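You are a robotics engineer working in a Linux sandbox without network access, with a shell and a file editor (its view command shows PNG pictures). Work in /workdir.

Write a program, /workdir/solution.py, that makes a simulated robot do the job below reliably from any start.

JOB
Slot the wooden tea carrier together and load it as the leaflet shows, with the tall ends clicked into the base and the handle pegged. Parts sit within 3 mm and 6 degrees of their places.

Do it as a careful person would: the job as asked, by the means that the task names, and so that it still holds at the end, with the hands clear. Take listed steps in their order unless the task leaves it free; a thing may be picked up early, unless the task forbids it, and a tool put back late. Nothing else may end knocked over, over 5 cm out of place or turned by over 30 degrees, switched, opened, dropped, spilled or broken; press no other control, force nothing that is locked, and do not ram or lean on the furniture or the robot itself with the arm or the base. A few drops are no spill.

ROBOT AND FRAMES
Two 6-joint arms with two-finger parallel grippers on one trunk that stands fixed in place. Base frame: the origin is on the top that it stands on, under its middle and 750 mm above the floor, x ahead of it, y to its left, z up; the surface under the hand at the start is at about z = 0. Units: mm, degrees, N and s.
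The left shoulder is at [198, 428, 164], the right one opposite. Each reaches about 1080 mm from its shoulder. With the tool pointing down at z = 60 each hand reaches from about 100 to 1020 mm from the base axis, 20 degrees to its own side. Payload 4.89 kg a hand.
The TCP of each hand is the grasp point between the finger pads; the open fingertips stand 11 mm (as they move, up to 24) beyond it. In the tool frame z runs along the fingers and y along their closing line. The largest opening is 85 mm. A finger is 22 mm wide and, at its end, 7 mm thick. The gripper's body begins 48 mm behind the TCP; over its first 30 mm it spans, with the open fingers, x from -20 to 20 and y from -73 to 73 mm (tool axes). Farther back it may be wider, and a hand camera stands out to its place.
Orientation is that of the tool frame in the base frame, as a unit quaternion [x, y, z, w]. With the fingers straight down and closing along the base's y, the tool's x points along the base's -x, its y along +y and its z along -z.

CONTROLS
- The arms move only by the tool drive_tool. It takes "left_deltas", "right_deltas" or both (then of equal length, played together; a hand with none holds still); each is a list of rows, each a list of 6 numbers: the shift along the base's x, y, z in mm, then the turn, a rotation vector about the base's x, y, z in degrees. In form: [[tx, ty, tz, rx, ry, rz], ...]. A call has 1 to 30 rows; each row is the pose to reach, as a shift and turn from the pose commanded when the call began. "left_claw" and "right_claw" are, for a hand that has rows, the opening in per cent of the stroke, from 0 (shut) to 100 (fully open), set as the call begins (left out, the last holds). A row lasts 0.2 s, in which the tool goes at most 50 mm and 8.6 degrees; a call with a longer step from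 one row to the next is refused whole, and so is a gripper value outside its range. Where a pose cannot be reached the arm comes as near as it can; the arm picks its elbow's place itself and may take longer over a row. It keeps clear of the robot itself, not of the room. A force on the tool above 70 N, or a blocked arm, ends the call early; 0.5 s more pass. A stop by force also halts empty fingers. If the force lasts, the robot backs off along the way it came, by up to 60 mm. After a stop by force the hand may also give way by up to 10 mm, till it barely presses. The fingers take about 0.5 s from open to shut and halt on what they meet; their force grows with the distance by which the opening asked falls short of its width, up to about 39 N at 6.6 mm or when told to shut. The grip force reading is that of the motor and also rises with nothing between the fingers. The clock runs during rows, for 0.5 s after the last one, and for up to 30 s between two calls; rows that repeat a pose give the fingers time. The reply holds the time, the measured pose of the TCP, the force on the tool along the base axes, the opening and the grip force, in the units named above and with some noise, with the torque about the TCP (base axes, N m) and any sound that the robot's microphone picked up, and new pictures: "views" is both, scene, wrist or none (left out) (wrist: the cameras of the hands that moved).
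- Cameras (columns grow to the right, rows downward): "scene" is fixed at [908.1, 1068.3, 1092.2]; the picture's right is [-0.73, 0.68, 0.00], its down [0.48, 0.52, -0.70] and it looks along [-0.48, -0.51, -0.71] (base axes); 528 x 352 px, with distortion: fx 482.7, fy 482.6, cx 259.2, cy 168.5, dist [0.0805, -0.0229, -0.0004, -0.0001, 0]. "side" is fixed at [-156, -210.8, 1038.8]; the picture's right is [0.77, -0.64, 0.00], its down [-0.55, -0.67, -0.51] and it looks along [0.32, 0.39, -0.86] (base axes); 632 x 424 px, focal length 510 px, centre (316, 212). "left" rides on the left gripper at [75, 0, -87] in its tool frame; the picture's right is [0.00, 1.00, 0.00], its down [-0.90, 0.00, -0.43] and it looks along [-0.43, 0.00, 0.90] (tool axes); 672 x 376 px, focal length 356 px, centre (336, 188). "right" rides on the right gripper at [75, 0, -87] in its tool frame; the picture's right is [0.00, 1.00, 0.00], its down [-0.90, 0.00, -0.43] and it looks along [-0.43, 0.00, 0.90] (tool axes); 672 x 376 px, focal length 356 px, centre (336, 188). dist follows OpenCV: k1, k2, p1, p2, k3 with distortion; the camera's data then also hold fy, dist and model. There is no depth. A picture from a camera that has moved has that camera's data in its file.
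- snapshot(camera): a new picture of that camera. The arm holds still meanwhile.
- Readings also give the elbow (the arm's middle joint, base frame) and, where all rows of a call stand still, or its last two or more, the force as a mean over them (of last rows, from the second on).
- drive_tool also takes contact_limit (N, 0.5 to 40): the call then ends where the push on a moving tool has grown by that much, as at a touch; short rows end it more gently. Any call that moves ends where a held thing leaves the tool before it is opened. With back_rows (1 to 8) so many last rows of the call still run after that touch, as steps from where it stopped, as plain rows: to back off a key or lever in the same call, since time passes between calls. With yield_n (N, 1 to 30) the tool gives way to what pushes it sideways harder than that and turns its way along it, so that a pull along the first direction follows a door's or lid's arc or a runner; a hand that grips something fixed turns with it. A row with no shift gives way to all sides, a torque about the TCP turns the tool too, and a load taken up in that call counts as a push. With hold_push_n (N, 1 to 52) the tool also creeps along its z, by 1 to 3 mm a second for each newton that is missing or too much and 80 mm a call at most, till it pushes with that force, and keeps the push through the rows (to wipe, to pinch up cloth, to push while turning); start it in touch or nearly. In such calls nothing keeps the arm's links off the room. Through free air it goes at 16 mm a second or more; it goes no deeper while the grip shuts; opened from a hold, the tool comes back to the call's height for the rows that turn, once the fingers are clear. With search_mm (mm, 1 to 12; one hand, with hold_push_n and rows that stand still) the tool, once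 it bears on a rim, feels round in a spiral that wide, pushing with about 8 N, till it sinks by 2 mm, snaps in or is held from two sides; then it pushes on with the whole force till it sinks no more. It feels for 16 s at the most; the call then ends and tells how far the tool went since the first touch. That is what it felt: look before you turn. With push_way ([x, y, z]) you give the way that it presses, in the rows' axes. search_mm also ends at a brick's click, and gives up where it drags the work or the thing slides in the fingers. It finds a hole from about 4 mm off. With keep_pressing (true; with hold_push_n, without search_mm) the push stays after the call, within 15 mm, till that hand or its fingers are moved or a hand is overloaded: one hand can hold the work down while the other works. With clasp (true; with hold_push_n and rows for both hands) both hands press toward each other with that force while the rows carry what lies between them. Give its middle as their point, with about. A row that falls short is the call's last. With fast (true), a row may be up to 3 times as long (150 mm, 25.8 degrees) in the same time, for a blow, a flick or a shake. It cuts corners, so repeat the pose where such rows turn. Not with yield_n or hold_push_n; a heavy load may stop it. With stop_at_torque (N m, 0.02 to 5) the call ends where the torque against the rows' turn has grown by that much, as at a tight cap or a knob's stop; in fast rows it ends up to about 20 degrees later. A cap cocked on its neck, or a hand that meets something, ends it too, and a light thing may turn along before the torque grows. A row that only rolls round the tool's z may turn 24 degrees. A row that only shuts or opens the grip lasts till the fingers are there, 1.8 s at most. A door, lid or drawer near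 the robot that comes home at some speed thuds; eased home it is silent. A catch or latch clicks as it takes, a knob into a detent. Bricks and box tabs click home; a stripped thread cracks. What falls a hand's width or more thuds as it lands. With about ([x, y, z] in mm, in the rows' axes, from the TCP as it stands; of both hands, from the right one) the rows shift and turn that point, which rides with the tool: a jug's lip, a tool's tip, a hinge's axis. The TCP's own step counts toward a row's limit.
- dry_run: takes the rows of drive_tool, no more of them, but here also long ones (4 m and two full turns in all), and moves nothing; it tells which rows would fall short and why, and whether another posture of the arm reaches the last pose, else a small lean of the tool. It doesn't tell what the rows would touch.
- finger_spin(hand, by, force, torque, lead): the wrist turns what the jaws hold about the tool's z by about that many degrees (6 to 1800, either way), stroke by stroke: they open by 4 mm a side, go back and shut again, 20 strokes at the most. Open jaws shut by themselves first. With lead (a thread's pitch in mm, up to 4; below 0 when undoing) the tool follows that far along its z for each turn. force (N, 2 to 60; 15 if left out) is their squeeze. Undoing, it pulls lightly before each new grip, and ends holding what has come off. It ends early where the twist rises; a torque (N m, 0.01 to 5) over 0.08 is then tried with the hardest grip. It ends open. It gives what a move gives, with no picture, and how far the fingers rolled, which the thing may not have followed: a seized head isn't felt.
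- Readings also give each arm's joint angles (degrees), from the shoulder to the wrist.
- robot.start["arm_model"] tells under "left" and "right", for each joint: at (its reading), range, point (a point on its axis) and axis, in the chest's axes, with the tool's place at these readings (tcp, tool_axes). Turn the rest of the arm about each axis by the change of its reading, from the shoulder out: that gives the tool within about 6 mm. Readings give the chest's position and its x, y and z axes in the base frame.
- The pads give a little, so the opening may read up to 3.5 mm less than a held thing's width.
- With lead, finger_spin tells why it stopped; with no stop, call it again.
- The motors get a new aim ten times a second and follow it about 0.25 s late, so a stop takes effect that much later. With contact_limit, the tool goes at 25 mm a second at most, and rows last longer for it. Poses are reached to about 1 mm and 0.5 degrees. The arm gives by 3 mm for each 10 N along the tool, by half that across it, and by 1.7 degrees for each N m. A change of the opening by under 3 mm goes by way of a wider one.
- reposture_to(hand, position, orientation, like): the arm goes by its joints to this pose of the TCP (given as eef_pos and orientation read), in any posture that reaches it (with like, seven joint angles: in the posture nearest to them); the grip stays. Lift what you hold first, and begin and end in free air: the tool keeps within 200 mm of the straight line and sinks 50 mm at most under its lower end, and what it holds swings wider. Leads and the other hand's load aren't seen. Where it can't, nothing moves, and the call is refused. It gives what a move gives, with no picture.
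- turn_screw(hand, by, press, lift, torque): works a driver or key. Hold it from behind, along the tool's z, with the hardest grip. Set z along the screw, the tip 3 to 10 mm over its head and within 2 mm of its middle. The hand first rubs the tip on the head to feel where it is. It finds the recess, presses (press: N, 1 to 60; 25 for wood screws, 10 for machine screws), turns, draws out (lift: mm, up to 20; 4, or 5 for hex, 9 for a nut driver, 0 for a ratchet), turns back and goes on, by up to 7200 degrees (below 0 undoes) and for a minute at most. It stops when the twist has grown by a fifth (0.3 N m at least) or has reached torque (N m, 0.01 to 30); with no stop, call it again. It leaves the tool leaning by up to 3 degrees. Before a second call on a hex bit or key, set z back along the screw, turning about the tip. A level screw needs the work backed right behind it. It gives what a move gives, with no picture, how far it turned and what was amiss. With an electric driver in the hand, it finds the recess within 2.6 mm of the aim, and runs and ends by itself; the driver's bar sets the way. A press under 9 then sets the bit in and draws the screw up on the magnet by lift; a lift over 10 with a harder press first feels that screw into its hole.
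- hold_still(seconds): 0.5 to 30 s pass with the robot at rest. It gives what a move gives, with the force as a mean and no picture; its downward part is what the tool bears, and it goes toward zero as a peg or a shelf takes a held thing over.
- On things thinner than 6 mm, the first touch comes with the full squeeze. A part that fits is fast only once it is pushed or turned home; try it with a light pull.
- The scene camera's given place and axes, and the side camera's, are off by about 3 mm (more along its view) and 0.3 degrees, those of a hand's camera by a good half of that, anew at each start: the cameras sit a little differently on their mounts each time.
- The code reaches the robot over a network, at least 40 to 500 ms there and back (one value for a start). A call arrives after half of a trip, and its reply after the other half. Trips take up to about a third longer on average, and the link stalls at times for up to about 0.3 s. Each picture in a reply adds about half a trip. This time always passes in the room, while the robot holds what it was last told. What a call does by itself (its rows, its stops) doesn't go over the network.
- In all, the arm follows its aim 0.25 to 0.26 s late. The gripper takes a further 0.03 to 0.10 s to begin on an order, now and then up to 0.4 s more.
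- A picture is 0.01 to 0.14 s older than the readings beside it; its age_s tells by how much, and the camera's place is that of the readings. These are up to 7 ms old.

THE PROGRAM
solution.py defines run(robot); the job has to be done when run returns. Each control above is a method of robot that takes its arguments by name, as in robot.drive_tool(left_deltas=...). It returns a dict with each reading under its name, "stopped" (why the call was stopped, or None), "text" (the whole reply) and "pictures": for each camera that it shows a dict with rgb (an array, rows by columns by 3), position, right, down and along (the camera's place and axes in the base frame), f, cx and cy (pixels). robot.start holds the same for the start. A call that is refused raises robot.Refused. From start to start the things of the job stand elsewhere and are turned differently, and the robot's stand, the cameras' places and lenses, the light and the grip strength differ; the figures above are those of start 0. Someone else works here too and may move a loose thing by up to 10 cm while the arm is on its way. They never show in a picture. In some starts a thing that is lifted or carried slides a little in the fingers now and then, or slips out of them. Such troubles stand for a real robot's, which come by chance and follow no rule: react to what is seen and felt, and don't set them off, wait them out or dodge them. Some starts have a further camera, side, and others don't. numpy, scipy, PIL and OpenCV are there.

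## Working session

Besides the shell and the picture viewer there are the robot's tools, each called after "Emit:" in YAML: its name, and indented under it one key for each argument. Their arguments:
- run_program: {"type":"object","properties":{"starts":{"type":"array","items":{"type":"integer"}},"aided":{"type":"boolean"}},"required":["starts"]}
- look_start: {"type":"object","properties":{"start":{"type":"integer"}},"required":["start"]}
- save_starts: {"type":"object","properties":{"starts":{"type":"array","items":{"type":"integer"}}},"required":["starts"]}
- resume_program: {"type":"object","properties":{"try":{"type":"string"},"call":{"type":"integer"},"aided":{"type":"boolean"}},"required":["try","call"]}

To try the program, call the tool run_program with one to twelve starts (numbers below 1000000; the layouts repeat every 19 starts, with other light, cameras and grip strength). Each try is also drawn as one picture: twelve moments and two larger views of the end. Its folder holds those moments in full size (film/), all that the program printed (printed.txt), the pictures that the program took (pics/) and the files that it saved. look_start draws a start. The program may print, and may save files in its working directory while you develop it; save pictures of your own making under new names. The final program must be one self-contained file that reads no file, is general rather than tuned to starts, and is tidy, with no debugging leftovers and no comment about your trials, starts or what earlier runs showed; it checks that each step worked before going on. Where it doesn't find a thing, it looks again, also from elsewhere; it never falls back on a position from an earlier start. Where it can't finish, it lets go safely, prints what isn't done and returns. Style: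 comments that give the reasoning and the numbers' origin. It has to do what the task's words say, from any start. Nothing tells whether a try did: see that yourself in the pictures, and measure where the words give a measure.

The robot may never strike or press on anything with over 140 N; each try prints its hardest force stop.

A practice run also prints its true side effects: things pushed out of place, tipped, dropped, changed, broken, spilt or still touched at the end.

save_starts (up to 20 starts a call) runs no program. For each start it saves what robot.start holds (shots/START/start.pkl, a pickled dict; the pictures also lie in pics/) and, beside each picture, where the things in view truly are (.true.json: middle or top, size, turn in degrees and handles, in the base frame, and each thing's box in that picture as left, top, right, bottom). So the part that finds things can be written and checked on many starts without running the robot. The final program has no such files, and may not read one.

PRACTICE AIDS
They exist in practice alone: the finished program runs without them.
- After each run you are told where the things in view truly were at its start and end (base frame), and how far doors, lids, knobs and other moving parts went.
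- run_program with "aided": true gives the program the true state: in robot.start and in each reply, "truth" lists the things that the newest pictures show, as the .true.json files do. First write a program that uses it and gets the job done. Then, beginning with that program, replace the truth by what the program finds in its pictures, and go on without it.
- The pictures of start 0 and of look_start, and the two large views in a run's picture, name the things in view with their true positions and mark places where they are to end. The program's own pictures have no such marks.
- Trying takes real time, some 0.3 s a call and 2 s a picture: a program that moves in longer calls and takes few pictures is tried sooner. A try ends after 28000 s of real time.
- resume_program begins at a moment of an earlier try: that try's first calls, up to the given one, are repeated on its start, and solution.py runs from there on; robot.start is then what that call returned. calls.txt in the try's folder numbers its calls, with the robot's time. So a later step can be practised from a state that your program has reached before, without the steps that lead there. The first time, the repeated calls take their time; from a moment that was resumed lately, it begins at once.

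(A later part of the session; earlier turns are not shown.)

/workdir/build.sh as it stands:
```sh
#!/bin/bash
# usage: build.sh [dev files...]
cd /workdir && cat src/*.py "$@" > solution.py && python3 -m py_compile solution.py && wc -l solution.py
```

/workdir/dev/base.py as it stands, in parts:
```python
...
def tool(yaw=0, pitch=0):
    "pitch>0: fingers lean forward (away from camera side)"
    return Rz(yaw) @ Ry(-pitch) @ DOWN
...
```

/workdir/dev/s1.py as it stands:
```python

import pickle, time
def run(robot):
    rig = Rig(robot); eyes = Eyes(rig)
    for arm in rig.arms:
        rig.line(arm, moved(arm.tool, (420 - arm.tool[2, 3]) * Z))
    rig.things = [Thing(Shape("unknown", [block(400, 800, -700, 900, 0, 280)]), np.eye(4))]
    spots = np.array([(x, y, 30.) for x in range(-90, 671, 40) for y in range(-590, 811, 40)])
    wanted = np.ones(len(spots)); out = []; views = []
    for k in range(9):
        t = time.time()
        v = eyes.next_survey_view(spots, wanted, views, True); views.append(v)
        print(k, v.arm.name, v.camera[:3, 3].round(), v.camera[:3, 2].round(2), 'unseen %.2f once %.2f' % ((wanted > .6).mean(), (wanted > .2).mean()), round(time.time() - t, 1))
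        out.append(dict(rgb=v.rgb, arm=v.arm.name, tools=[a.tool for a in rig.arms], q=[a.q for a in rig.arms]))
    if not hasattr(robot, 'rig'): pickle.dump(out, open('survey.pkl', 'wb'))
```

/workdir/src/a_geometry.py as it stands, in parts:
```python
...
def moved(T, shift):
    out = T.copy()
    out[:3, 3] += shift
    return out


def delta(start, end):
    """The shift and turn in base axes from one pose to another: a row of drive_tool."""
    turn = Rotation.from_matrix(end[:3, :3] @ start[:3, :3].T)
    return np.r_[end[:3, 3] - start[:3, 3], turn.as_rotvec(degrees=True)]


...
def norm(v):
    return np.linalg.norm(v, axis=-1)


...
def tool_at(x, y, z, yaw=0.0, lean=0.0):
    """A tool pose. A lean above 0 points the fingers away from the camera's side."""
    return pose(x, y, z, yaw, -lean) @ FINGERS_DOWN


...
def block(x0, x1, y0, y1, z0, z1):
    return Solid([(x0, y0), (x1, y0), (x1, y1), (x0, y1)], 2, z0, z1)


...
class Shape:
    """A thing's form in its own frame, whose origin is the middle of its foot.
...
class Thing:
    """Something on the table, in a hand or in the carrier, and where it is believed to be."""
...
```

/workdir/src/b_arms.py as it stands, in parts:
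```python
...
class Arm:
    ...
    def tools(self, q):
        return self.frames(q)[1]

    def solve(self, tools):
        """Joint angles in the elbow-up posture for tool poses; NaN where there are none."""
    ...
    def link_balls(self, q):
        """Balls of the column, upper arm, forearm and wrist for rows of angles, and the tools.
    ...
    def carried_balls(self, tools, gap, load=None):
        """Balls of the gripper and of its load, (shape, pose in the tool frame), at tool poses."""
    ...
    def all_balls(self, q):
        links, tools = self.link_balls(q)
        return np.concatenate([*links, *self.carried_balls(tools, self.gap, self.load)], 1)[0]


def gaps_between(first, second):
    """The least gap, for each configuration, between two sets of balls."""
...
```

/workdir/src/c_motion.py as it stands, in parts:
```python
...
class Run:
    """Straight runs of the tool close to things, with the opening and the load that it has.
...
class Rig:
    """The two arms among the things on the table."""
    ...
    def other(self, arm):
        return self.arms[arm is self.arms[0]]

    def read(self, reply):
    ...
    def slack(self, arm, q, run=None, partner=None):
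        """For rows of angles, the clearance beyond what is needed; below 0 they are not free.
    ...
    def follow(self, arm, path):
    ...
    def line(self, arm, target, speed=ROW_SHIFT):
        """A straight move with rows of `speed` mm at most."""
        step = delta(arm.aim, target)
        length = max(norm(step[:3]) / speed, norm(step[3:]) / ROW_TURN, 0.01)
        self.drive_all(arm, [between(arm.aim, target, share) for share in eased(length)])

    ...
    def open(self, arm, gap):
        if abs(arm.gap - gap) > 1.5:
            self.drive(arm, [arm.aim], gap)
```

Emit:
run_program:
  starts: [0,1,2,3,4,5,6,7,8,9]
  aided: true

```text
start 0: the program crashed; ended at 15 s after 6 calls; force stops 0; side effects: none; picture: runs/007_start0/film.png
truly, at the start (base frame, mm): grooved base middle [302.0, 192.0, 9.0], turned -91.0 degrees; cross board middle [357.0, 466.0, 31.0], turned -101.0 degrees; cross board middle [350.0, 427.0, 31.0], turned -101.0 degrees; centre board middle [400.0, -144.0, 26.0], turned -91.0 degrees; side rail middle [440.0, -145.0, 26.0], turned -91.0 degrees; side rail middle [480.0, -146.0, 26.0], turned -91.0 degrees; handle bar middle [335.0, 623.0, 31.0], turned 0.0 degrees; locking peg middle [192.0, 395.0, 25.0], turned 162.0 degrees; locking peg middle [148.0, 664.0, 25.0], turned -89.0 degrees; flowered tea cup middle [62.0, 114.0, 34.0], turned 114.0 degrees; flowered tea cup middle [150.0, -116.0, 34.0], turned 163.0 degrees; flowered tea cup middle [103.0, 213.0, 34.0], turned 177.0 degrees; flowered tea cup middle [290.0, -8.0, 34.0], turned 3.0 degrees; steel creamer middle [177.0, -272.0, 37.0], turned -113.0 degrees; blue sugar pot middle [311.0, -220.0, 29.0], turned 146.0 degrees; blue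 pot lid middle [70.0, 561.0, 14.0], turned -144.0 degrees
truly, at the end (base frame, mm): grooved base middle [302.0, 192.0, 9.0], turned -91.0 degrees; cross board middle [357.0, 466.0, 31.0], turned -101.0 degrees; cross board middle [350.0, 427.0, 31.0], turned -101.0 degrees; centre board middle [400.0, -144.0, 26.0], turned -91.0 degrees; side rail middle [440.0, -145.0, 26.0], turned -91.0 degrees; side rail middle [480.0, -146.0, 26.0], turned -91.0 degrees; handle bar middle [335.0, 623.0, 31.0], turned 0.0 degrees; locking peg middle [192.0, 395.0, 25.0], turned 162.0 degrees; locking peg middle [148.0, 664.0, 25.0], turned -89.0 degrees; flowered tea cup middle [62.0, 114.0, 34.0], turned 114.0 degrees; flowered tea cup middle [150.0, -116.0, 34.0], turned 163.0 degrees; flowered tea cup middle [103.0, 213.0, 34.0], turned 177.0 degrees; flowered tea cup middle [290.0, -8.0, 34.0], turned 3.0 degrees; steel creamer middle [177.0, -272.0, 37.0], turned -113.0 degrees; blue sugar pot middle [311.0, -220.0, 29.0], turned 146.0 degrees; blue pot lid middle [70.0, 561.0, 14.0], turned -144.0 degrees
0 right [ 50. 101. 518.] [ 0.47 -0.   -0.88] unseen 0.73 once 1.00 2.8
Traceback (most recent call last):
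  File "solution.py", line 1475, in run
    v = eyes.next_survey_view(spots, wanted, views, True); views.append(v)
  File "solution.py", line 1221, in next_survey_view
    rig.travel(arm, tool, alone=True)
    ~~~~~~~~~~^^^^^^^^^^^^^^^^^^^^^^^
  File "solution.py", line 802, in travel
    return self.follow(arm, path)
           ~~~~~~~~~~~^^^^^^^^^^^
  File "solution.py", line 840, in follow
    self.drive_all(arm, poses)
    ~~~~~~~~~~~~~~^^^^^^^^^^^^
  File "solution.py", line 826, in drive_all
    raise Trouble(f"the {arm.name} hand stopped on its way: {reply['stopped']}")
<run_path>.Trouble: the left hand stopped on its way: None

start 1: the program ran to its end; ended at 43 s after 20 calls; force stops 0; side effects: none; picture: runs/007_start1/film.png
truly, at the start (base frame, mm): grooved base middle [304.0, -84.0, 9.0], turned -89.0 degrees; cross board middle [304.0, 176.0, 31.0], turned -96.0 degrees; cross board middle [300.0, 136.0, 31.0], turned -96.0 degrees; centre board middle [376.0, -382.0, 26.0], turned -93.0 degrees; side rail middle [416.0, -384.0, 26.0], turned -93.0 degrees; side rail middle [456.0, -386.0, 26.0], turned -93.0 degrees; handle bar middle [405.0, 323.0, 31.0], turned 2.0 degrees; locking peg middle [97.0, 280.0, 25.0], turned 148.0 degrees; locking peg middle [483.0, 101.0, 25.0], turned 111.0 degrees; flowered tea cup middle [226.0, -330.0, 34.0], turned -170.0 degrees; flowered tea cup middle [123.0, -259.0, 34.0], turned 112.0 degrees; flowered tea cup middle [455.0, -109.0, 34.0], turned 154.0 degrees; flowered tea cup middle [550.0, -402.0, 34.0], turned 60.0 degrees; steel creamer middle [135.0, -84.0, 37.0], turned -62.0 degrees; blue sugar pot middle [183.0, -529.0, 29.0], turned -85.0 degrees; blue pot lid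 middle [19.0, 125.0, 14.0], turned -91.0 degrees
truly, at the end (base frame, mm): grooved base middle [304.0, -84.0, 9.0], turned -89.0 degrees; cross board middle [304.0, 176.0, 31.0], turned -96.0 degrees; cross board middle [300.0, 136.0, 31.0], turned -96.0 degrees; centre board middle [376.0, -382.0, 26.0], turned -93.0 degrees; side rail middle [416.0, -384.0, 26.0], turned -93.0 degrees; side rail middle [456.0, -386.0, 26.0], turned -93.0 degrees; handle bar middle [405.0, 323.0, 31.0], turned 2.0 degrees; locking peg middle [97.0, 280.0, 25.0], turned 148.0 degrees; locking peg middle [483.0, 101.0, 25.0], turned 111.0 degrees; flowered tea cup middle [226.0, -330.0, 34.0], turned -170.0 degrees; flowered tea cup middle [123.0, -259.0, 34.0], turned 112.0 degrees; flowered tea cup middle [455.0, -109.0, 34.0], turned 154.0 degrees; flowered tea cup middle [550.0, -402.0, 34.0], turned 60.0 degrees; steel creamer middle [135.0, -84.0, 37.0], turned -62.0 degrees; blue sugar pot middle [183.0, -529.0, 29.0], turned -85.0 degrees; blue pot lid middle [19.0, 125.0, 14.0], turned -91.0 degrees
0 left [ 52. 101. 520.] [ 0.47 -0.   -0.88] unseen 0.72 once 1.00 2.1
1 right [ 350. -289.  522.] [ 0.07 -0.12 -0.99] unseen 0.52 once 0.94 1.8
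2 left [347. 621. 522.] [ 0.   -0.14 -0.99] unseen 0.28 once 0.87 2.4
3 right [351. -31. 521.] [-0.23  0.41 -0.88] unseen 0.20 once 0.70 3.0
4 right [ 500. -553.  521.] [-0.24  0.41 -0.88] unseen 0.17 once 0.54 2.3
5 left [501. 358. 520.] [-0.12 -0.06 -0.99] unseen 0.15 once 0.40 2.2
6 right [  50. -160.  519.] [-0.12 -0.07 -0.99] unseen 0.11 once 0.35 2.5
7 left [498. 751. 518.] [ 0.   -0.14 -0.99] unseen 0.09 once 0.28 2.2
8 left [ 49. 359. 522.] [-0.12 -0.07 -0.99] unseen 0.08 once 0.22 3.0

start 2: the program ran to its end; ended at 40 s after 20 calls; force stops 0; side effects: none; picture: runs/007_start2/film.png
truly, at the start (base frame, mm): grooved base middle [323.0, 100.0, 9.0], turned -25.0 degrees; cross board middle [355.0, 372.0, 31.0], turned -89.0 degrees; cross board middle [356.0, 332.0, 31.0], turned -89.0 degrees; centre board middle [373.0, -220.0, 26.0], turned -88.0 degrees; side rail middle [413.0, -218.0, 26.0], turned -88.0 degrees; side rail middle [452.0, -217.0, 26.0], turned -88.0 degrees; handle bar middle [330.0, 555.0, 31.0], turned 10.0 degrees; locking peg middle [496.0, 349.0, 25.0], turned -51.0 degrees; flowered tea cup middle [96.0, -75.0, 34.0], turned -42.0 degrees; flowered tea cup middle [102.0, 130.0, 34.0], turned -59.0 degrees; flowered tea cup middle [224.0, -170.0, 34.0], turned -85.0 degrees; flowered tea cup middle [582.0, -254.0, 34.0], turned 132.0 degrees; steel creamer middle [-21.0, -222.0, 37.0], turned -143.0 degrees; blue sugar pot middle [201.0, -333.0, 29.0], turned 59.0 degrees; blue pot lid middle [14.0, 253.0, 14.0], turned 159.0 degrees; tall end board middle [354.0, 412.0, 72.0], turned -89.0 degrees
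truly, at the end (base frame, mm): grooved base middle [323.0, 100.0, 9.0], turned -25.0 degrees; cross board middle [355.0, 372.0, 31.0], turned -89.0 degrees; cross board middle [356.0, 332.0, 31.0], turned -89.0 degrees; centre board middle [373.0, -220.0, 26.0], turned -88.0 degrees; side rail middle [413.0, -218.0, 26.0], turned -88.0 degrees; side rail middle [452.0, -217.0, 26.0], turned -88.0 degrees; handle bar middle [330.0, 555.0, 31.0], turned 10.0 degrees; locking peg middle [496.0, 349.0, 25.0], turned -51.0 degrees; flowered tea cup middle [96.0, -75.0, 34.0], turned -42.0 degrees; flowered tea cup middle [102.0, 130.0, 34.0], turned -59.0 degrees; flowered tea cup middle [224.0, -170.0, 34.0], turned -85.0 degrees; flowered tea cup middle [582.0, -254.0, 34.0], turned 132.0 degrees; steel creamer middle [-21.0, -222.0, 37.0], turned -143.0 degrees; blue sugar pot middle [201.0, -333.0, 29.0], turned 59.0 degrees; blue pot lid middle [14.0, 253.0, 14.0], turned 159.0 degrees; tall end board middle [354.0, 412.0, 72.0], turned -89.0 degrees
0 left [ 51. 230. 522.] [ 0.47  0.01 -0.88] unseen 0.73 once 1.00 2.6
1 right [ 351. -160.  518.] [ 0.14 -0.   -0.99] unseen 0.51 once 0.88 1.8
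2 left [349. 618. 519.] [-0.   -0.14 -0.99] unseen 0.32 once 0.77 2.3
3 right [ 52. -29. 519.] [ 0.14 -0.   -0.99] unseen 0.21 once 0.69 2.0
4 right [ 350. -420.  523.] [ 0.07 -0.12 -0.99] unseen 0.16 once 0.55 2.5
5 left [500. 359. 518.] [-0.12 -0.07 -0.99] unseen 0.11 once 0.45 1.9
6 left [348. 100. 519.] [-0.23 -0.41 -0.88] unseen 0.10 once 0.36 2.7
7 left [500. 748. 521.] [-0.   -0.14 -0.99] unseen 0.08 once 0.28 3.0
8 right [  52. -289.  522.] [ 0.14 -0.   -0.99] unseen 0.07 once 0.26 2.6

start 3: the program ran to its end; ended at 48 s after 21 calls; force stops 0; side effects: none; picture: runs/007_start3/film.png
truly, at the start (base frame, mm): grooved base middle [314.0, 90.0, 9.0], turned -88.0 degrees; cross board middle [358.0, 371.0, 31.0], turned -79.0 degrees; cross board middle [365.0, 332.0, 31.0], turned -79.0 degrees; centre board middle [397.0, -207.0, 26.0], turned -86.0 degrees; side rail middle [437.0, -204.0, 26.0], turned -86.0 degrees; side rail middle [477.0, -201.0, 26.0], turned -86.0 degrees; handle bar middle [429.0, 524.0, 31.0], turned -1.0 degrees; locking peg middle [251.0, 613.0, 25.0], turned 105.0 degrees; flowered tea cup middle [223.0, -93.0, 34.0], turned -89.0 degrees; flowered tea cup middle [151.0, 20.0, 34.0], turned -177.0 degrees; flowered tea cup middle [306.0, -295.0, 34.0], turned -7.0 degrees; flowered tea cup middle [89.0, -113.0, 34.0], turned -20.0 degrees; steel creamer middle [275.0, -176.0, 37.0], turned -162.0 degrees; blue sugar pot middle [206.0, -280.0, 29.0], turned 157.0 degrees; blue pot lid middle [126.0, 195.0, 14.0], turned 56.0 degrees; tall end board middle [350.0, 410.0, 72.0], turned -79.0 degrees
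truly, at the end (base frame, mm): grooved base middle [314.0, 90.0, 9.0], turned -88.0 degrees; cross board middle [358.0, 371.0, 31.0], turned -79.0 degrees; cross board middle [365.0, 332.0, 31.0], turned -79.0 degrees; centre board middle [397.0, -207.0, 26.0], turned -86.0 degrees; side rail middle [437.0, -204.0, 26.0], turned -86.0 degrees; side rail middle [477.0, -201.0, 26.0], turned -86.0 degrees; handle bar middle [429.0, 524.0, 31.0], turned -1.0 degrees; locking peg middle [85.0, 258.0, 25.0], turned 144.0 degrees; locking peg middle [251.0, 613.0, 25.0], turned 105.0 degrees; flowered tea cup middle [223.0, -93.0, 34.0], turned -89.0 degrees; flowered tea cup middle [151.0, 20.0, 34.0], turned -177.0 degrees; flowered tea cup middle [306.0, -295.0, 34.0], turned -7.0 degrees; flowered tea cup middle [89.0, -113.0, 34.0], turned -20.0 degrees; steel creamer middle [275.0, -176.0, 37.0], turned -162.0 degrees; blue sugar pot middle [206.0, -280.0, 29.0], turned 157.0 degrees; blue pot lid middle [126.0, 195.0, 14.0], turned 56.0 degrees
0 right [ 48. -30. 522.] [ 0.47 -0.   -0.88] unseen 0.72 once 1.00 2.0
1 left [348. 621. 520.] [-0.   -0.14 -0.99] unseen 0.45 once 0.97 2.2
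2 right [ 349. -162.  519.] [ 0.14  0.   -0.99] unseen 0.31 once 0.77 2.1
3 right [348. 100. 520.] [ 0.    0.47 -0.88] unseen 0.23 once 0.64 2.4
4 right [ 349. -548.  521.] [ 0.    0.14 -0.99] unseen 0.17 once 0.57 2.9
5 right [  49. -292.  521.] [-0.12  0.07 -0.99] unseen 0.12 once 0.52 2.6
6 left [350. 360. 520.] [-0.    0.47 -0.88] unseen 0.11 once 0.37 3.2
7 left [ 49. 230. 520.] [-0.14 -0.   -0.99] unseen 0.09 once 0.32 5.1
8 right [ 500. -291.  519.] [-0.13  0.07 -0.99] unseen 0.07 once 0.25 2.5

start 4: the program ran to its end; ended at 37 s after 20 calls; force stops 0; side effects: none; picture: runs/007_start4/film.png
truly, at the start (base frame, mm): grooved base middle [326.0, 105.0, 9.0], turned -77.0 degrees; cross board middle [337.0, 386.0, 31.0], turned -91.0 degrees; cross board middle [336.0, 346.0, 31.0], turned -91.0 degrees; centre board middle [380.0, -205.0, 26.0], turned -90.0 degrees; side rail middle [420.0, -205.0, 26.0], turned -90.0 degrees; side rail middle [460.0, -205.0, 26.0], turned -90.0 degrees; handle bar middle [299.0, 561.0, 31.0], turned -8.0 degrees; locking peg middle [526.0, 339.0, 25.0], turned -69.0 degrees; locking peg middle [130.0, 168.0, 25.0], turned -147.0 degrees; flowered tea cup middle [177.0, -163.0, 34.0], turned 167.0 degrees; flowered tea cup middle [89.0, 80.0, 34.0], turned 112.0 degrees; flowered tea cup middle [272.0, -168.0, 34.0], turned 19.0 degrees; flowered tea cup middle [261.0, -402.0, 34.0], turned 49.0 degrees; steel creamer middle [177.0, -312.0, 37.0], turned -79.0 degrees; blue sugar pot middle [566.0, -257.0, 29.0], turned 58.0 degrees; blue pot lid middle [15.0, 267.0, 14.0], turned -133.0 degrees
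truly, at the end (base frame, mm): grooved base middle [326.0, 105.0, 9.0], turned -77.0 degrees; cross board middle [337.0, 386.0, 31.0], turned -91.0 degrees; cross board middle [336.0, 346.0, 31.0], turned -91.0 degrees; centre board middle [380.0, -205.0, 26.0], turned -90.0 degrees; side rail middle [420.0, -205.0, 26.0], turned -90.0 degrees; side rail middle [460.0, -205.0, 26.0], turned -90.0 degrees; handle bar middle [299.0, 561.0, 31.0], turned -8.0 degrees; locking peg middle [526.0, 339.0, 25.0], turned -69.0 degrees; locking peg middle [130.0, 168.0, 25.0], turned -147.0 degrees; flowered tea cup middle [177.0, -163.0, 34.0], turned 167.0 degrees; flowered tea cup middle [89.0, 80.0, 34.0], turned 112.0 degrees; flowered tea cup middle [272.0, -168.0, 34.0], turned 19.0 degrees; flowered tea cup middle [261.0, -402.0, 34.0], turned 49.0 degrees; steel creamer middle [177.0, -312.0, 37.0], turned -79.0 degrees; blue sugar pot middle [566.0, -257.0, 29.0], turned 58.0 degrees; blue pot lid middle [15.0, 267.0, 14.0], turned -133.0 degrees
0 left [ 49. 230. 520.] [ 0.47  0.   -0.88] unseen 0.72 once 1.00 2.4
1 right [ 349. -159.  520.] [ 0.14 -0.   -0.99] unseen 0.51 once 0.88 1.8
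2 left [349. 620. 520.] [-0.   -0.14 -0.99] unseen 0.32 once 0.76 2.3
3 right [ 49. -30. 519.] [ 0.14 -0.   -0.99] unseen 0.21 once 0.69 1.9
4 right [ 350. -421.  519.] [ 0.07 -0.12 -0.99] unseen 0.16 once 0.54 2.4
5 left [498. 360. 520.] [-0.12 -0.07 -0.99] unseen 0.11 once 0.45 2.1
6 left [349. 100. 521.] [-0.23 -0.4  -0.88] unseen 0.10 once 0.36 2.8
7 left [498. 752. 521.] [-0.   -0.14 -0.99] unseen 0.08 once 0.28 3.5
8 right [  50. -290.  520.] [ 0.14  0.   -0.99] unseen 0.07 once 0.26 2.7

start 5: the program ran to its end; ended at 34 s after 20 calls; force stops 0; side effects: none; picture: runs/007_start5/film.png
truly, at the start (base frame, mm): grooved base middle [341.0, -7.0, 9.0], turned 83.0 degrees; cross board middle [368.0, 271.0, 31.0], turned -101.0 degrees; cross board middle [360.0, 232.0, 31.0], turned -101.0 degrees; centre board middle [347.0, -313.0, 26.0], turned -86.0 degrees; side rail middle [387.0, -310.0, 26.0], turned -86.0 degrees; side rail middle [427.0, -307.0, 26.0], turned -86.0 degrees; handle bar middle [350.0, 450.0, 31.0], turned 10.0 degrees; locking peg middle [221.0, 275.0, 25.0], turned -125.0 degrees; locking peg middle [134.0, 231.0, 25.0], turned 142.0 degrees; flowered tea cup middle [108.0, -188.0, 34.0], turned 53.0 degrees; flowered tea cup middle [227.0, -320.0, 34.0], turned 66.0 degrees; flowered tea cup middle [107.0, -99.0, 34.0], turned 82.0 degrees; flowered tea cup middle [242.0, -430.0, 34.0], turned -131.0 degrees; steel creamer middle [586.0, -328.0, 37.0], turned 82.0 degrees; blue sugar pot middle [112.0, -301.0, 29.0], turned 178.0 degrees; blue pot lid middle [111.0, 83.0, 14.0], turned -76.0 degrees
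truly, at the end (base frame, mm): grooved base middle [341.0, -7.0, 9.0], turned 83.0 degrees; cross board middle [368.0, 271.0, 31.0], turned -101.0 degrees; cross board middle [360.0, 232.0, 31.0], turned -101.0 degrees; centre board middle [347.0, -313.0, 26.0], turned -86.0 degrees; side rail middle [387.0, -310.0, 26.0], turned -86.0 degrees; side rail middle [427.0, -307.0, 26.0], turned -86.0 degrees; handle bar middle [350.0, 450.0, 31.0], turned 10.0 degrees; locking peg middle [221.0, 275.0, 25.0], turned -125.0 degrees; locking peg middle [134.0, 231.0, 25.0], turned 142.0 degrees; flowered tea cup middle [108.0, -188.0, 34.0], turned 53.0 degrees; flowered tea cup middle [227.0, -320.0, 34.0], turned 66.0 degrees; flowered tea cup middle [107.0, -99.0, 34.0], turned 82.0 degrees; flowered tea cup middle [242.0, -430.0, 34.0], turned -131.0 degrees; steel creamer middle [586.0, -328.0, 37.0], turned 82.0 degrees; blue sugar pot middle [112.0, -301.0, 29.0], turned 178.0 degrees; blue pot lid middle [111.0, 83.0, 14.0], turned -76.0 degrees
0 left [ 48. 228. 520.] [ 0.47  0.   -0.88] unseen 0.73 once 1.00 2.4
1 right [ 349. -160.  520.] [ 0.14 -0.   -0.99] unseen 0.51 once 0.88 1.7
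2 left [352. 620. 521.] [-0.   -0.14 -0.99] unseen 0.32 once 0.77 2.3
3 right [ 49. -30. 520.] [ 0.14 -0.   -0.99] unseen 0.21 once 0.69 1.8
4 right [ 350. -420.  519.] [ 0.07 -0.12 -0.99] unseen 0.17 once 0.54 2.4
5 left [499. 360. 521.] [-0.12 -0.07 -0.99] unseen 0.11 once 0.45 2.1
6 left [351. 100. 521.] [-0.24 -0.4  -0.88] unseen 0.11 once 0.36 2.5
7 left [501. 750. 519.] [-0.   -0.14 -0.99] unseen 0.08 once 0.28 2.9
8 right [  51. -291.  521.] [ 0.14  0.   -0.99] unseen 0.07 once 0.26 2.2

start 6: the program ran to its end; ended at 37 s after 20 calls; force stops 0; side effects: none; picture: runs/007_start6/film.png
truly, at the start (base frame, mm): grooved base middle [377.0, -11.0, 9.0], turned 88.0 degrees; cross board middle [371.0, 278.0, 31.0], turned -82.0 degrees; cross board middle [376.0, 239.0, 31.0], turned -82.0 degrees; centre board middle [338.0, -327.0, 26.0], turned -90.0 degrees; side rail middle [378.0, -327.0, 26.0], turned -90.0 degrees; side rail middle [418.0, -327.0, 26.0], turned -90.0 degrees; handle bar middle [325.0, 420.0, 31.0], turned 0.0 degrees; locking peg middle [168.0, 48.0, 25.0], turned -142.0 degrees; locking peg middle [410.0, 492.0, 25.0], turned 170.0 degrees; flowered tea cup middle [9.0, -257.0, 34.0], turned -106.0 degrees; flowered tea cup middle [68.0, -140.0, 34.0], turned -42.0 degrees; flowered tea cup middle [236.0, -261.0, 34.0], turned -142.0 degrees; steel creamer middle [126.0, -278.0, 37.0], turned 73.0 degrees; blue sugar pot middle [228.0, -536.0, 29.0], turned 155.0 degrees; blue pot lid middle [108.0, 267.0, 14.0], turned -45.0 degrees; tall end board middle [365.0, 318.0, 72.0], turned -82.0 degrees
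truly, at the end (base frame, mm): grooved base middle [377.0, -11.0, 9.0], turned 88.0 degrees; cross board middle [371.0, 278.0, 31.0], turned -82.0 degrees; cross board middle [376.0, 239.0, 31.0], turned -82.0 degrees; centre board middle [338.0, -327.0, 26.0], turned -90.0 degrees; side rail middle [378.0, -327.0, 26.0], turned -90.0 degrees; side rail middle [418.0, -327.0, 26.0], turned -90.0 degrees; handle bar middle [325.0, 420.0, 31.0], turned 0.0 degrees; locking peg middle [168.0, 48.0, 25.0], turned -142.0 degrees; locking peg middle [410.0, 492.0, 25.0], turned 170.0 degrees; flowered tea cup middle [9.0, -257.0, 34.0], turned -106.0 degrees; flowered tea cup middle [68.0, -140.0, 34.0], turned -42.0 degrees; flowered tea cup middle [203.0, -69.0, 34.0], turned -94.0 degrees; flowered tea cup middle [236.0, -261.0, 34.0], turned -142.0 degrees; steel creamer middle [126.0, -278.0, 37.0], turned 73.0 degrees; blue sugar pot middle [228.0, -536.0, 29.0], turned 155.0 degrees; tall end board middle [365.0, 318.0, 72.0], turned -82.0 degrees
0 left [ 50. 229. 519.] [ 0.47  0.01 -0.88] unseen 0.73 once 1.00 2.1
1 right [ 352. -160.  519.] [ 0.14  0.   -0.99] unseen 0.51 once 0.88 1.8
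2 left [349. 620. 521.] [ 0.   -0.14 -0.99] unseen 0.33 once 0.77 2.6
3 right [ 49. -32. 519.] [ 0.14 -0.   -0.99] unseen 0.22 once 0.70 2.0
4 right [ 350. -422.  519.] [ 0.07 -0.12 -0.99] unseen 0.17 once 0.55 2.4
5 left [500. 359. 520.] [-0.12 -0.07 -0.99] unseen 0.11 once 0.45 1.7
6 left [350.  97. 520.] [-0.23 -0.4  -0.88] unseen 0.11 once 0.36 2.3
7 left [499. 749. 519.] [ 0.   -0.14 -0.99] unseen 0.08 once 0.28 2.7
8 right [  51. -290.  520.] [ 0.14  0.   -0.99] unseen 0.07 once 0.26 2.2

start 7: the program crashed; ended at 12 s after 5 calls; force stops 0; side effects: none; picture: runs/007_start7/film.png
truly, at the start (base frame, mm): grooved base middle [295.0, 186.0, 9.0], turned -91.0 degrees; cross board middle [322.0, 469.0, 31.0], turned -99.0 degrees; cross board middle [315.0, 430.0, 31.0], turned -99.0 degrees; centre board middle [392.0, -115.0, 26.0], turned -90.0 degrees; side rail middle [432.0, -115.0, 26.0], turned -90.0 degrees; side rail middle [472.0, -115.0, 26.0], turned -90.0 degrees; handle bar middle [317.0, 616.0, 31.0], turned 0.0 degrees; locking peg middle [256.0, 724.0, 25.0], turned -50.0 degrees; locking peg middle [434.0, 662.0, 25.0], turned -23.0 degrees; flowered tea cup middle [115.0, 134.0, 34.0], turned -180.0 degrees; flowered tea cup middle [460.0, 95.0, 34.0], turned -8.0 degrees; flowered tea cup middle [450.0, 208.0, 34.0], turned -117.0 degrees; flowered tea cup middle [258.0, -10.0, 34.0], turned -118.0 degrees; steel creamer middle [116.0, -202.0, 37.0], turned 141.0 degrees; blue sugar pot middle [311.0, -228.0, 29.0], turned -29.0 degrees; blue pot lid middle [144.0, 256.0, 14.0], turned 98.0 degrees
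truly, at the end (base frame, mm): grooved base middle [295.0, 186.0, 9.0], turned -91.0 degrees; cross board middle [322.0, 469.0, 31.0], turned -99.0 degrees; cross board middle [315.0, 430.0, 31.0], turned -99.0 degrees; centre board middle [392.0, -115.0, 26.0], turned -90.0 degrees; side rail middle [432.0, -115.0, 26.0], turned -90.0 degrees; side rail middle [472.0, -115.0, 26.0], turned -90.0 degrees; handle bar middle [317.0, 616.0, 31.0], turned 0.0 degrees; locking peg middle [256.0, 724.0, 25.0], turned -50.0 degrees; locking peg middle [434.0, 662.0, 25.0], turned -23.0 degrees; flowered tea cup middle [115.0, 134.0, 34.0], turned -180.0 degrees; flowered tea cup middle [460.0, 95.0, 34.0], turned -8.0 degrees; flowered tea cup middle [450.0, 208.0, 34.0], turned -117.0 degrees; flowered tea cup middle [258.0, -10.0, 34.0], turned -118.0 degrees; steel creamer middle [116.0, -202.0, 37.0], turned 141.0 degrees; blue sugar pot middle [311.0, -228.0, 29.0], turned -29.0 degrees; blue pot lid middle [144.0, 256.0, 14.0], turned 98.0 degrees
0 right [ 49. 100. 520.] [ 0.47 -0.   -0.88] unseen 0.73 once 1.00 2.3
Traceback (most recent call last):
  File "solution.py", line 1475, in run
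    v = eyes.next_survey_view(spots, wanted, views, True); views.append(v)
  File "solution.py", line 1221, in next_survey_view
    rig.travel(arm, tool, alone=True)
    ~~~~~~~~~~^^^^^^^^^^^^^^^^^^^^^^^
  File "solution.py", line 802, in travel
    return self.follow(arm, path)
           ~~~~~~~~~~~^^^^^^^^^^^
  File "solution.py", line 840, in follow
    self.drive_all(arm, poses)
    ~~~~~~~~~~~~~~^^^^^^^^^^^^
  File "solution.py", line 826, in drive_all
    raise Trouble(f"the {arm.name} hand stopped on its way: {reply['stopped']}")
<run_path>.Trouble: the left hand stopped on its way: None

start 8: the program crashed; ended at 10 s after 5 calls; force stops 0; side effects: none; picture: runs/007_start8/film.png
truly, at the start (base frame, mm): grooved base middle [179.0, 215.0, 9.0], turned 178.0 degrees; cross board middle [345.0, 475.0, 31.0], turned -90.0 degrees; cross board middle [345.0, 435.0, 31.0], turned -90.0 degrees; centre board middle [378.0, -152.0, 26.0], turned -89.0 degrees; side rail middle [418.0, -151.0, 26.0], turned -89.0 degrees; side rail middle [458.0, -150.0, 26.0], turned -89.0 degrees; handle bar middle [392.0, 656.0, 31.0], turned -1.0 degrees; locking peg middle [218.0, 370.0, 25.0], turned -175.0 degrees; locking peg middle [495.0, 562.0, 7.0], turned 3.0 degrees; flowered tea cup middle [370.0, 92.0, 34.0], turned -152.0 degrees; flowered tea cup middle [296.0, -143.0, 34.0], turned -90.0 degrees; flowered tea cup middle [165.0, -67.0, 34.0], turned -44.0 degrees; flowered tea cup middle [563.0, -85.0, 34.0], turned 73.0 degrees; steel creamer middle [114.0, 35.0, 37.0], turned -170.0 degrees; blue sugar pot middle [202.0, -236.0, 29.0], turned 46.0 degrees; blue pot lid middle [378.0, 311.0, 14.0], turned -53.0 degrees
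truly, at the end (base frame, mm): grooved base middle [179.0, 215.0, 9.0], turned 178.0 degrees; cross board middle [345.0, 475.0, 31.0], turned -90.0 degrees; cross board middle [345.0, 435.0, 31.0], turned -90.0 degrees; centre board middle [378.0, -152.0, 26.0], turned -89.0 degrees; side rail middle [418.0, -151.0, 26.0], turned -89.0 degrees; side rail middle [458.0, -150.0, 26.0], turned -89.0 degrees; handle bar middle [392.0, 656.0, 31.0], turned -1.0 degrees; locking peg middle [218.0, 370.0, 25.0], turned -175.0 degrees; locking peg middle [495.0, 562.0, 7.0], turned 3.0 degrees; flowered tea cup middle [370.0, 92.0, 34.0], turned -152.0 degrees; flowered tea cup middle [296.0, -143.0, 34.0], turned -90.0 degrees; flowered tea cup middle [165.0, -67.0, 34.0], turned -44.0 degrees; flowered tea cup middle [563.0, -85.0, 34.0], turned 73.0 degrees; steel creamer middle [114.0, 35.0, 37.0], turned -170.0 degrees; blue sugar pot middle [202.0, -236.0, 29.0], turned 46.0 degrees; blue pot lid middle [378.0, 311.0, 14.0], turned -53.0 degrees
0 right [ 50. 100. 519.] [ 0.47 -0.   -0.88] unseen 0.74 once 1.00 2.3
Traceback (most recent call last):
  File "solution.py", line 1475, in run
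    v = eyes.next_survey_view(spots, wanted, views, True); views.append(v)
  File "solution.py", line 1221, in next_survey_view
    rig.travel(arm, tool, alone=True)
    ~~~~~~~~~~^^^^^^^^^^^^^^^^^^^^^^^
  File "solution.py", line 802, in travel
    return self.follow(arm, path)
           ~~~~~~~~~~~^^^^^^^^^^^
  File "solution.py", line 840, in follow
    self.drive_all(arm, poses)
    ~~~~~~~~~~~~~~^^^^^^^^^^^^
  File "solution.py", line 826, in drive_all
    raise Trouble(f"the {arm.name} hand stopped on its way: {reply['stopped']}")
<run_path>.Trouble: the left hand stopped on its way: None

start 9: the program ran to its end; ended at 50 s after 21 calls; force stops 0; side effects: none; picture: runs/007_start9/film.png
truly, at the start (base frame, mm): grooved base middle [293.0, 81.0, 9.0], turned -6.0 degrees; cross board middle [381.0, 387.0, 31.0], turned -91.0 degrees; cross board middle [380.0, 347.0, 31.0], turned -91.0 degrees; centre board middle [372.0, -206.0, 26.0], turned -95.0 degrees; side rail middle [412.0, -209.0, 26.0], turned -95.0 degrees; side rail middle [451.0, -213.0, 26.0], turned -95.0 degrees; handle bar middle [340.0, 527.0, 31.0], turned -1.0 degrees; locking peg middle [166.0, 220.0, 25.0], turned -71.0 degrees; locking peg middle [473.0, 575.0, 25.0], turned 99.0 degrees; flowered tea cup middle [194.0, -100.0, 34.0], turned 99.0 degrees; flowered tea cup middle [137.0, -236.0, 34.0], turned 69.0 degrees; flowered tea cup middle [291.0, -123.0, 34.0], turned -4.0 degrees; flowered tea cup middle [638.0, -206.0, 34.0], turned -180.0 degrees; steel creamer middle [232.0, -230.0, 37.0], turned 176.0 degrees; blue sugar pot middle [225.0, -318.0, 29.0], turned -85.0 degrees; blue pot lid middle [79.0, 228.0, 14.0], turned -24.0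 degrees
truly, at the end (base frame, mm): grooved base middle [293.0, 81.0, 9.0], turned -6.0 degrees; cross board middle [381.0, 387.0, 31.0], turned -91.0 degrees; cross board middle [380.0, 347.0, 31.0], turned -91.0 degrees; centre board middle [372.0, -206.0, 26.0], turned -95.0 degrees; side rail middle [412.0, -209.0, 26.0], turned -95.0 degrees; side rail middle [451.0, -213.0, 26.0], turned -95.0 degrees; handle bar middle [340.0, 527.0, 31.0], turned -1.0 degrees; locking peg middle [166.0, 220.0, 25.0], turned -71.0 degrees; locking peg middle [473.0, 575.0, 25.0], turned 99.0 degrees; flowered tea cup middle [194.0, -100.0, 34.0], turned 99.0 degrees; flowered tea cup middle [137.0, -236.0, 34.0], turned 69.0 degrees; flowered tea cup middle [291.0, -123.0, 34.0], turned -4.0 degrees; flowered tea cup middle [638.0, -206.0, 34.0], turned -180.0 degrees; steel creamer middle [232.0, -230.0, 37.0], turned 176.0 degrees; blue sugar pot middle [225.0, -318.0, 29.0], turned -85.0 degrees; blue pot lid middle [79.0, 228.0, 14.0], turned -24.0 degrees
0 right [ 50. -29. 520.] [ 0.46 -0.   -0.89] unseen 0.72 once 1.00 2.4
1 left [350. 619. 520.] [-0.   -0.14 -0.99] unseen 0.45 once 0.97 2.1
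2 right [ 351. -160.  520.] [ 0.14  0.   -0.99] unseen 0.30 once 0.76 1.8
3 right [350. 100. 520.] [-0.    0.47 -0.88] unseen 0.24 once 0.63 2.2
4 right [ 349. -550.  519.] [-0.    0.14 -0.99] unseen 0.17 once 0.56 2.8
5 right [  51. -291.  519.] [-0.12  0.07 -0.99] unseen 0.12 once 0.51 2.5
6 left [350. 360. 520.] [-0.01  0.47 -0.88] unseen 0.11 once 0.38 3.3
7 left [ 50. 229. 520.] [-0.14  0.   -0.99] unseen 0.09 once 0.32 4.7
8 right [ 500. -290.  520.] [-0.12  0.07 -0.99] unseen 0.07 once 0.25 2.4
```

```bash
cd /workdir; cat runs/007_start0/calls.txt; cat > /tmp/t6.py <<'EOF'
exec(open('/workdir/dev/vt.py').read()); exec(open('/workdir/dev/fake.py').read()); exec(open('/workdir/dev/s1.py').read())
class K(KinRobot):
    def drive_tool(s,**k):
        r=super().drive_tool(**k)
        for h in ('left','right'):
            if h+'_deltas' in k: print(h,len(k[h+'_deltas']),np.array(k[h+'_deltas'][-1]),r[h+'_joint angles'])
        if s.calls>4: raise SystemExit
        return r
for n in (0,7,8):
    try: run(K(n))
    except SystemExit: pass
EOF
python3 /tmp/t6.py
```

```text
1 1.5 s drive_tool
2 3.3 s drive_tool
3 6.9 s drive_tool
4 7.2 s snapshot
5 13.3 s drive_tool
6 15.3 s drive_tool
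left 4 [ 0.  0. 74.  0.  0.  0.] [-93.13 -13.36   0.    90.97  77.85  90.1  -93.13]
right 5 [  0.    0.  117.7   0.    0.    0. ] [29.27 23.93  0.   49.86 73.89 90.06 29.27]
right 13 [-431.99   86.     17.21    0.     -2.39   -0.  ] [68.76  3.28  0.   73.57 77.76 92.33 68.74]
0 right [ 50. 100. 520.] [ 0.47  0.   -0.88] unseen 0.73 once 1.00 0.2
left 23 [ 479.6  -325.    -42.11   -0.25    0.19 -126.61] [ -19.5    12.3     0.     71.74   84.05   90.   -146.1 ]
left 22 [-279.98   92.93   35.5    18.49   -1.07   66.07] [-37.36 -20.41   0.    98.96  80.86 107.35 -97.71]
left 5 [  0.    0.  123.4   0.    0.    0. ] [-88.47   2.5    0.    76.7   79.2   90.   -88.47]
right 6 [  0.    0.  165.5   0.    0.    0. ] [39.42 21.87  0.   52.8  74.67 90.   39.42]
right 10 [-337.84   12.6    17.76   -0.     -2.5     0.  ] [68.79  3.29  0.   73.49 77.68 92.33 68.78]
0 right [ 50. 100. 520.] [ 0.47 -0.   -0.88] unseen 0.73 once 1.00 0.2
left 22 [ 165.35 -338.13   -6.49    9.16   15.87  -59.52] [-37.46 -20.25   0.    98.84  80.94 107.35 -97.82]
1 left [350. 620. 520.] [ 0.07 -0.12 -0.99] unseen 0.52 once 0.97 0.2
right 15 [ 244.27 -429.79  -21.98   10.47   18.13  -59.37] [-17.99 -20.71   0.    94.74  60.84  78.39  40.66]
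left 5 [  0.    0.  102.6   0.    0.    0. ] [-27.64 -21.65   0.    96.41  74.76  90.   -27.64]
right 4 [ 0.   0.  80.7  0.   0.   0. ] [42.34 10.48  0.   67.72 78.2  90.   42.34]
right 9 [-255.46   43.6    18.27    0.     -2.5     0.  ] [68.78  3.36  0.   73.33 77.59 92.33 68.76]
0 right [ 50. 100. 520.] [ 0.47 -0.   -0.88] unseen 0.74 once 1.00 0.2
left 11 [-34.95 129.96  -6.54   9.16  15.87 -59.52] [-37.36 -20.4    0.    98.94  80.84 107.35 -97.71]
1 left [350. 620. 520.] [ 0.07 -0.12 -0.99] unseen 0.52 once 0.96 0.2
right 15 [ 244.61 -430.28  -22.07   10.47   18.13  -59.37] [-18.   -20.63   0.    94.62  60.8   78.39  40.65]
```

```bash
cd /workdir && cat > /tmp/p.py <<'EOF'

def run(robot):
    print(list(robot.start.keys()))
    r = robot.drive_tool(left_deltas=[[v * (i + 1) / 11 for v in (-34.95, 129.96, -6.54, 9.16, 15.87, -59.52)] for i in range(11)])
    print(r['text'])
EOF
./build.sh /tmp/p.py
```

```text
1468 solution.py
```

Emit:
resume_program:
  try: "runs/007_start8"
  call: 4

```text
start 8: the program ran to its end; ended at 10 s after 1 calls; force stops 0; side effects: none; picture: runs/008_start8/film.png
truly, at the start (base frame, mm): grooved base middle [179.0, 215.0, 9.0], turned 178.0 degrees; cross board middle [345.0, 475.0, 31.0], turned -90.0 degrees; cross board middle [345.0, 435.0, 31.0], turned -90.0 degrees; centre board middle [378.0, -152.0, 26.0], turned -89.0 degrees; side rail middle [418.0, -151.0, 26.0], turned -89.0 degrees; side rail middle [458.0, -150.0, 26.0], turned -89.0 degrees; handle bar middle [392.0, 656.0, 31.0], turned -1.0 degrees; locking peg middle [218.0, 370.0, 25.0], turned -175.0 degrees; locking peg middle [495.0, 562.0, 7.0], turned 3.0 degrees; flowered tea cup middle [370.0, 92.0, 34.0],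 turned -152.0 degrees; flowered tea cup middle [296.0, -143.0, 34.0], turned -90.0 degrees; flowered tea cup middle [165.0, -67.0, 34.0], turned -44.0 degrees; flowered tea cup middle [563.0, -85.0, 34.0], turned 73.0 degrees; steel creamer middle [114.0, 35.0, 37.0], turned -170.0 degrees; blue sugar pot middle [202.0, -236.0, 29.0], turned 46.0 degrees; blue pot lid middle [378.0, 311.0, 14.0], turned -53.0 degrees
truly, at the end (base frame, mm): grooved base middle [179.0, 215.0, 9.0], turned 178.0 degrees; cross board middle [345.0, 475.0, 31.0], turned -90.0 degrees; cross board middle [345.0, 435.0, 31.0], turned -90.0 degrees; centre board middle [378.0, -152.0, 26.0], turned -89.0 degrees; side rail middle [418.0, -151.0, 26.0], turned -89.0 degrees; side rail middle [458.0, -150.0, 26.0], turned -89.0 degrees; handle bar middle [392.0, 656.0, 31.0], turned -1.0 degrees; locking peg middle [218.0, 370.0, 25.0], turned -175.0 degrees; locking peg middle [495.0, 562.0, 7.0], turned 3.0 degrees; flowered tea cup middle [370.0, 92.0, 34.0], turned -152.0 degrees; flowered tea cup middle [296.0, -143.0, 34.0], turned -90.0 degrees; flowered tea cup middle [165.0, -67.0, 34.0], turned -44.0 degrees; flowered tea cup middle [563.0, -85.0, 34.0], turned 73.0 degrees; steel creamer middle [114.0, 35.0, 37.0], turned -170.0 degrees; blue sugar pot middle [202.0, -236.0, 29.0], turned 46.0 degrees; blue pot lid middle [378.0, 311.0, 14.0], turned -53.0 degrees
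['stopped', 'text', 'time_s', 'left_eef_pos', 'left_orientation', 'left_force', 'left_wrist_torque', 'left_finger_gap', 'left_grip_force', 'left_joint angles', 'left_elbow', 'right_eef_pos', 'right_orientation', 'right_force', 'right_wrist_torque', 'right_finger_gap', 'right_grip_force', 'right_joint angles', 'right_elbow', 'chest position', 'chest axes', 'taken', 'pictures', 'arm_model']
time_s: 9.5
left_eef_pos: [385.5, 529.2, 415.5]
left_orientation: [0.314, 0.945, 0.048, -0.083]
left_force: [-0.3, -0.1, -0.4]
left_wrist_torque: [0.04, -0.01, -0.01]
left_finger_gap: 85.0
left_grip_force: 0.1
left_joint angles: [-33.4, -19.6, 0.0, 96.1, 74.9, 100.9, -70.0]
left_elbow: [-55.7, 335.6, 562.6]
left hand out of reach, approached as far as the arm can: row 7 (row 7: the arm would meet the other arm; short by 3.0 mm and 1.0 degrees)
right_eef_pos: [129.4, 100.2, 437.1]
right_orientation: [0.001, 1.0, 0.0, 0.023]
right_force: [0.9, -0.3, 0.6]
right_wrist_torque: [0.02, -0.02, -0.04]
right_finger_gap: 85.1
right_grip_force: 0.0
right_joint angles: [68.8, 3.3, 0.0, 73.6, 77.9, 92.4, 68.9]
right_elbow: [65.0, -395.2, 587.9]
left joints allow a turn about the tool's z of: [100.0, -240.0]
chest position: [0.1, -0.0, 164.1]
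chest axes: [[1.0, 0.0, 0.0], [0.0, 1.0, 0.0], [0.0, 0.0, 1.0]]
```

```bash
cd /workdir && cat > dev/g1.py <<'EOF'

import pickle, re, time
def run(robot):
    rig = Rig(robot); rng = np.random.default_rng(3); out = []
    for arm in rig.arms:
        rig.line(arm, moved(arm.tool, (420 - arm.tool[2, 3]) * Z))
    rig.things = [Thing(Shape("unknown", [block(400, 800, -700, 900, 0, 280)]), np.eye(4)), Thing(Shape("unknown", [block(250, 800, -200, 900, 0, 150)]), np.eye(4))]
    def rand(arm, lo, hi):
        while True:
            q = arm.solve(tool_at(rng.uniform(-50, 600), rng.uniform(-600, 600), rng.uniform(lo, hi), rng.uniform(-180, 180), rng.choice([0, 0, 0, 25, -25, 45, -45])))[0]
            if not np.isnan(q[0]): return q
    def gap(arm, q):
        o = rig.other(arm); links, tools = arm.link_balls(q); hand, _ = arm.carried_balls(tools, 85.)
        return gaps_between(np.concatenate([*links[1:], hand], 1), o.all_balls(o.q)), rig.slack(arm, q, Run(None, 85.), partner=np.zeros((0, 4)))
    t0 = time.time()
    for k in range(10):
        o = rig.arms[k % 2]; a = rig.other(o)
        for _ in range(300):
            q = rand(o, 200, 450)
            if q[0] < -40: continue
            P = np.linspace(o.q, q, 25); g, s = gap(o, P)
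            if g.min() > 90 and rig.slack(o, P).min() > 10:
                try: rig.follow(o, [o.q, q])
                except Trouble as e: print(e)
                break
        keep, rig.things = rig.things, []
        n = 0
        for _ in range(1500):
            q = rand(a, 40, 450); P = np.linspace(a.q, q, 12); g, s = gap(a, P)
            bad = np.nonzero(g < 0)[0]
            if not len(bad) or bad[0] < 2 or s[:bad[0] + 1].min() < 15: continue
            i = bad[0]; j = max([m for m in range(i) if g[m] > 110] or [0])
            F = np.linspace(P[j], P[i], 25); Q = np.vstack([np.linspace(a.q, P[j], 5)[1:], F])
            rows = [delta(a.aim, t).tolist() for t in a.tools(Q)]
            if norm(np.array(rows)[:, 3:]).max() > 170: continue
            r = robot.dry_run(**{a.name + '_deltas': rows})['text']
            m = re.search(r'\(row (\d+): ([^;]*);', r)
            out.append(dict(arm=a.name, Q=Q, other=o.q.copy(), row=int(m[1]) if m else None, why=m[2] if m else r))
            n += 1
            if n >= 22: break
        rig.things = keep
    print(len(out), time.time() - t0)
    pickle.dump(out, open('guard.pkl', 'wb'))
EOF
./build.sh dev/g1.py
```

```text
1506 solution.py
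```

Emit:
run_program:
  starts: [4]
  aided: true

```text
start 4: the program ran to its end; ended at 93 s after 233 calls; force stops 0; side effects: none; picture: runs/009_start4/film.png
truly, at the start (base frame, mm): grooved base middle [326.0, 105.0, 9.0], turned -77.0 degrees; cross board middle [337.0, 386.0, 31.0], turned -91.0 degrees; cross board middle [336.0, 346.0, 31.0], turned -91.0 degrees; centre board middle [380.0, -205.0, 26.0], turned -90.0 degrees; side rail middle [420.0, -205.0, 26.0], turned -90.0 degrees; side rail middle [460.0, -205.0, 26.0], turned -90.0 degrees; handle bar middle [299.0, 561.0, 31.0], turned -8.0 degrees; locking peg middle [526.0, 339.0, 25.0], turned -69.0 degrees; locking peg middle [130.0, 168.0, 25.0], turned -147.0 degrees; flowered tea cup middle [177.0, -163.0, 34.0], turned 167.0 degrees; flowered tea cup middle [89.0, 80.0, 34.0], turned 112.0 degrees; flowered tea cup middle [272.0, -168.0, 34.0], turned 19.0 degrees; flowered tea cup middle [261.0, -402.0, 34.0], turned 49.0 degrees; steel creamer middle [177.0, -312.0, 37.0], turned -79.0 degrees; blue sugar pot middle [566.0, -257.0, 29.0], turned 58.0 degrees; blue pot lid middle [15.0, 267.0, 14.0], turned -133.0 degrees
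truly, at the end (base frame, mm): grooved base middle [326.0, 105.0, 9.0], turned -77.0 degrees; cross board middle [337.0, 386.0, 31.0], turned -91.0 degrees; cross board middle [336.0, 346.0, 31.0], turned -91.0 degrees; centre board middle [380.0, -205.0, 26.0], turned -90.0 degrees; side rail middle [420.0, -205.0, 26.0], turned -90.0 degrees; side rail middle [460.0, -205.0, 26.0], turned -90.0 degrees; handle bar middle [299.0, 561.0, 31.0], turned -8.0 degrees; locking peg middle [526.0, 339.0, 25.0], turned -69.0 degrees; locking peg middle [130.0, 168.0, 25.0], turned -147.0 degrees; flowered tea cup middle [177.0, -163.0, 34.0], turned 167.0 degrees; flowered tea cup middle [89.0, 80.0, 34.0], turned 112.0 degrees; flowered tea cup middle [272.0, -168.0, 34.0], turned 19.0 degrees; flowered tea cup middle [261.0, -402.0, 34.0], turned 49.0 degrees; steel creamer middle [177.0, -312.0, 37.0], turned -79.0 degrees; blue sugar pot middle [566.0, -257.0, 29.0], turned 58.0 degrees; blue pot lid middle [15.0, 267.0, 14.0], turned -133.0 degrees
220 73.69175100326538
```

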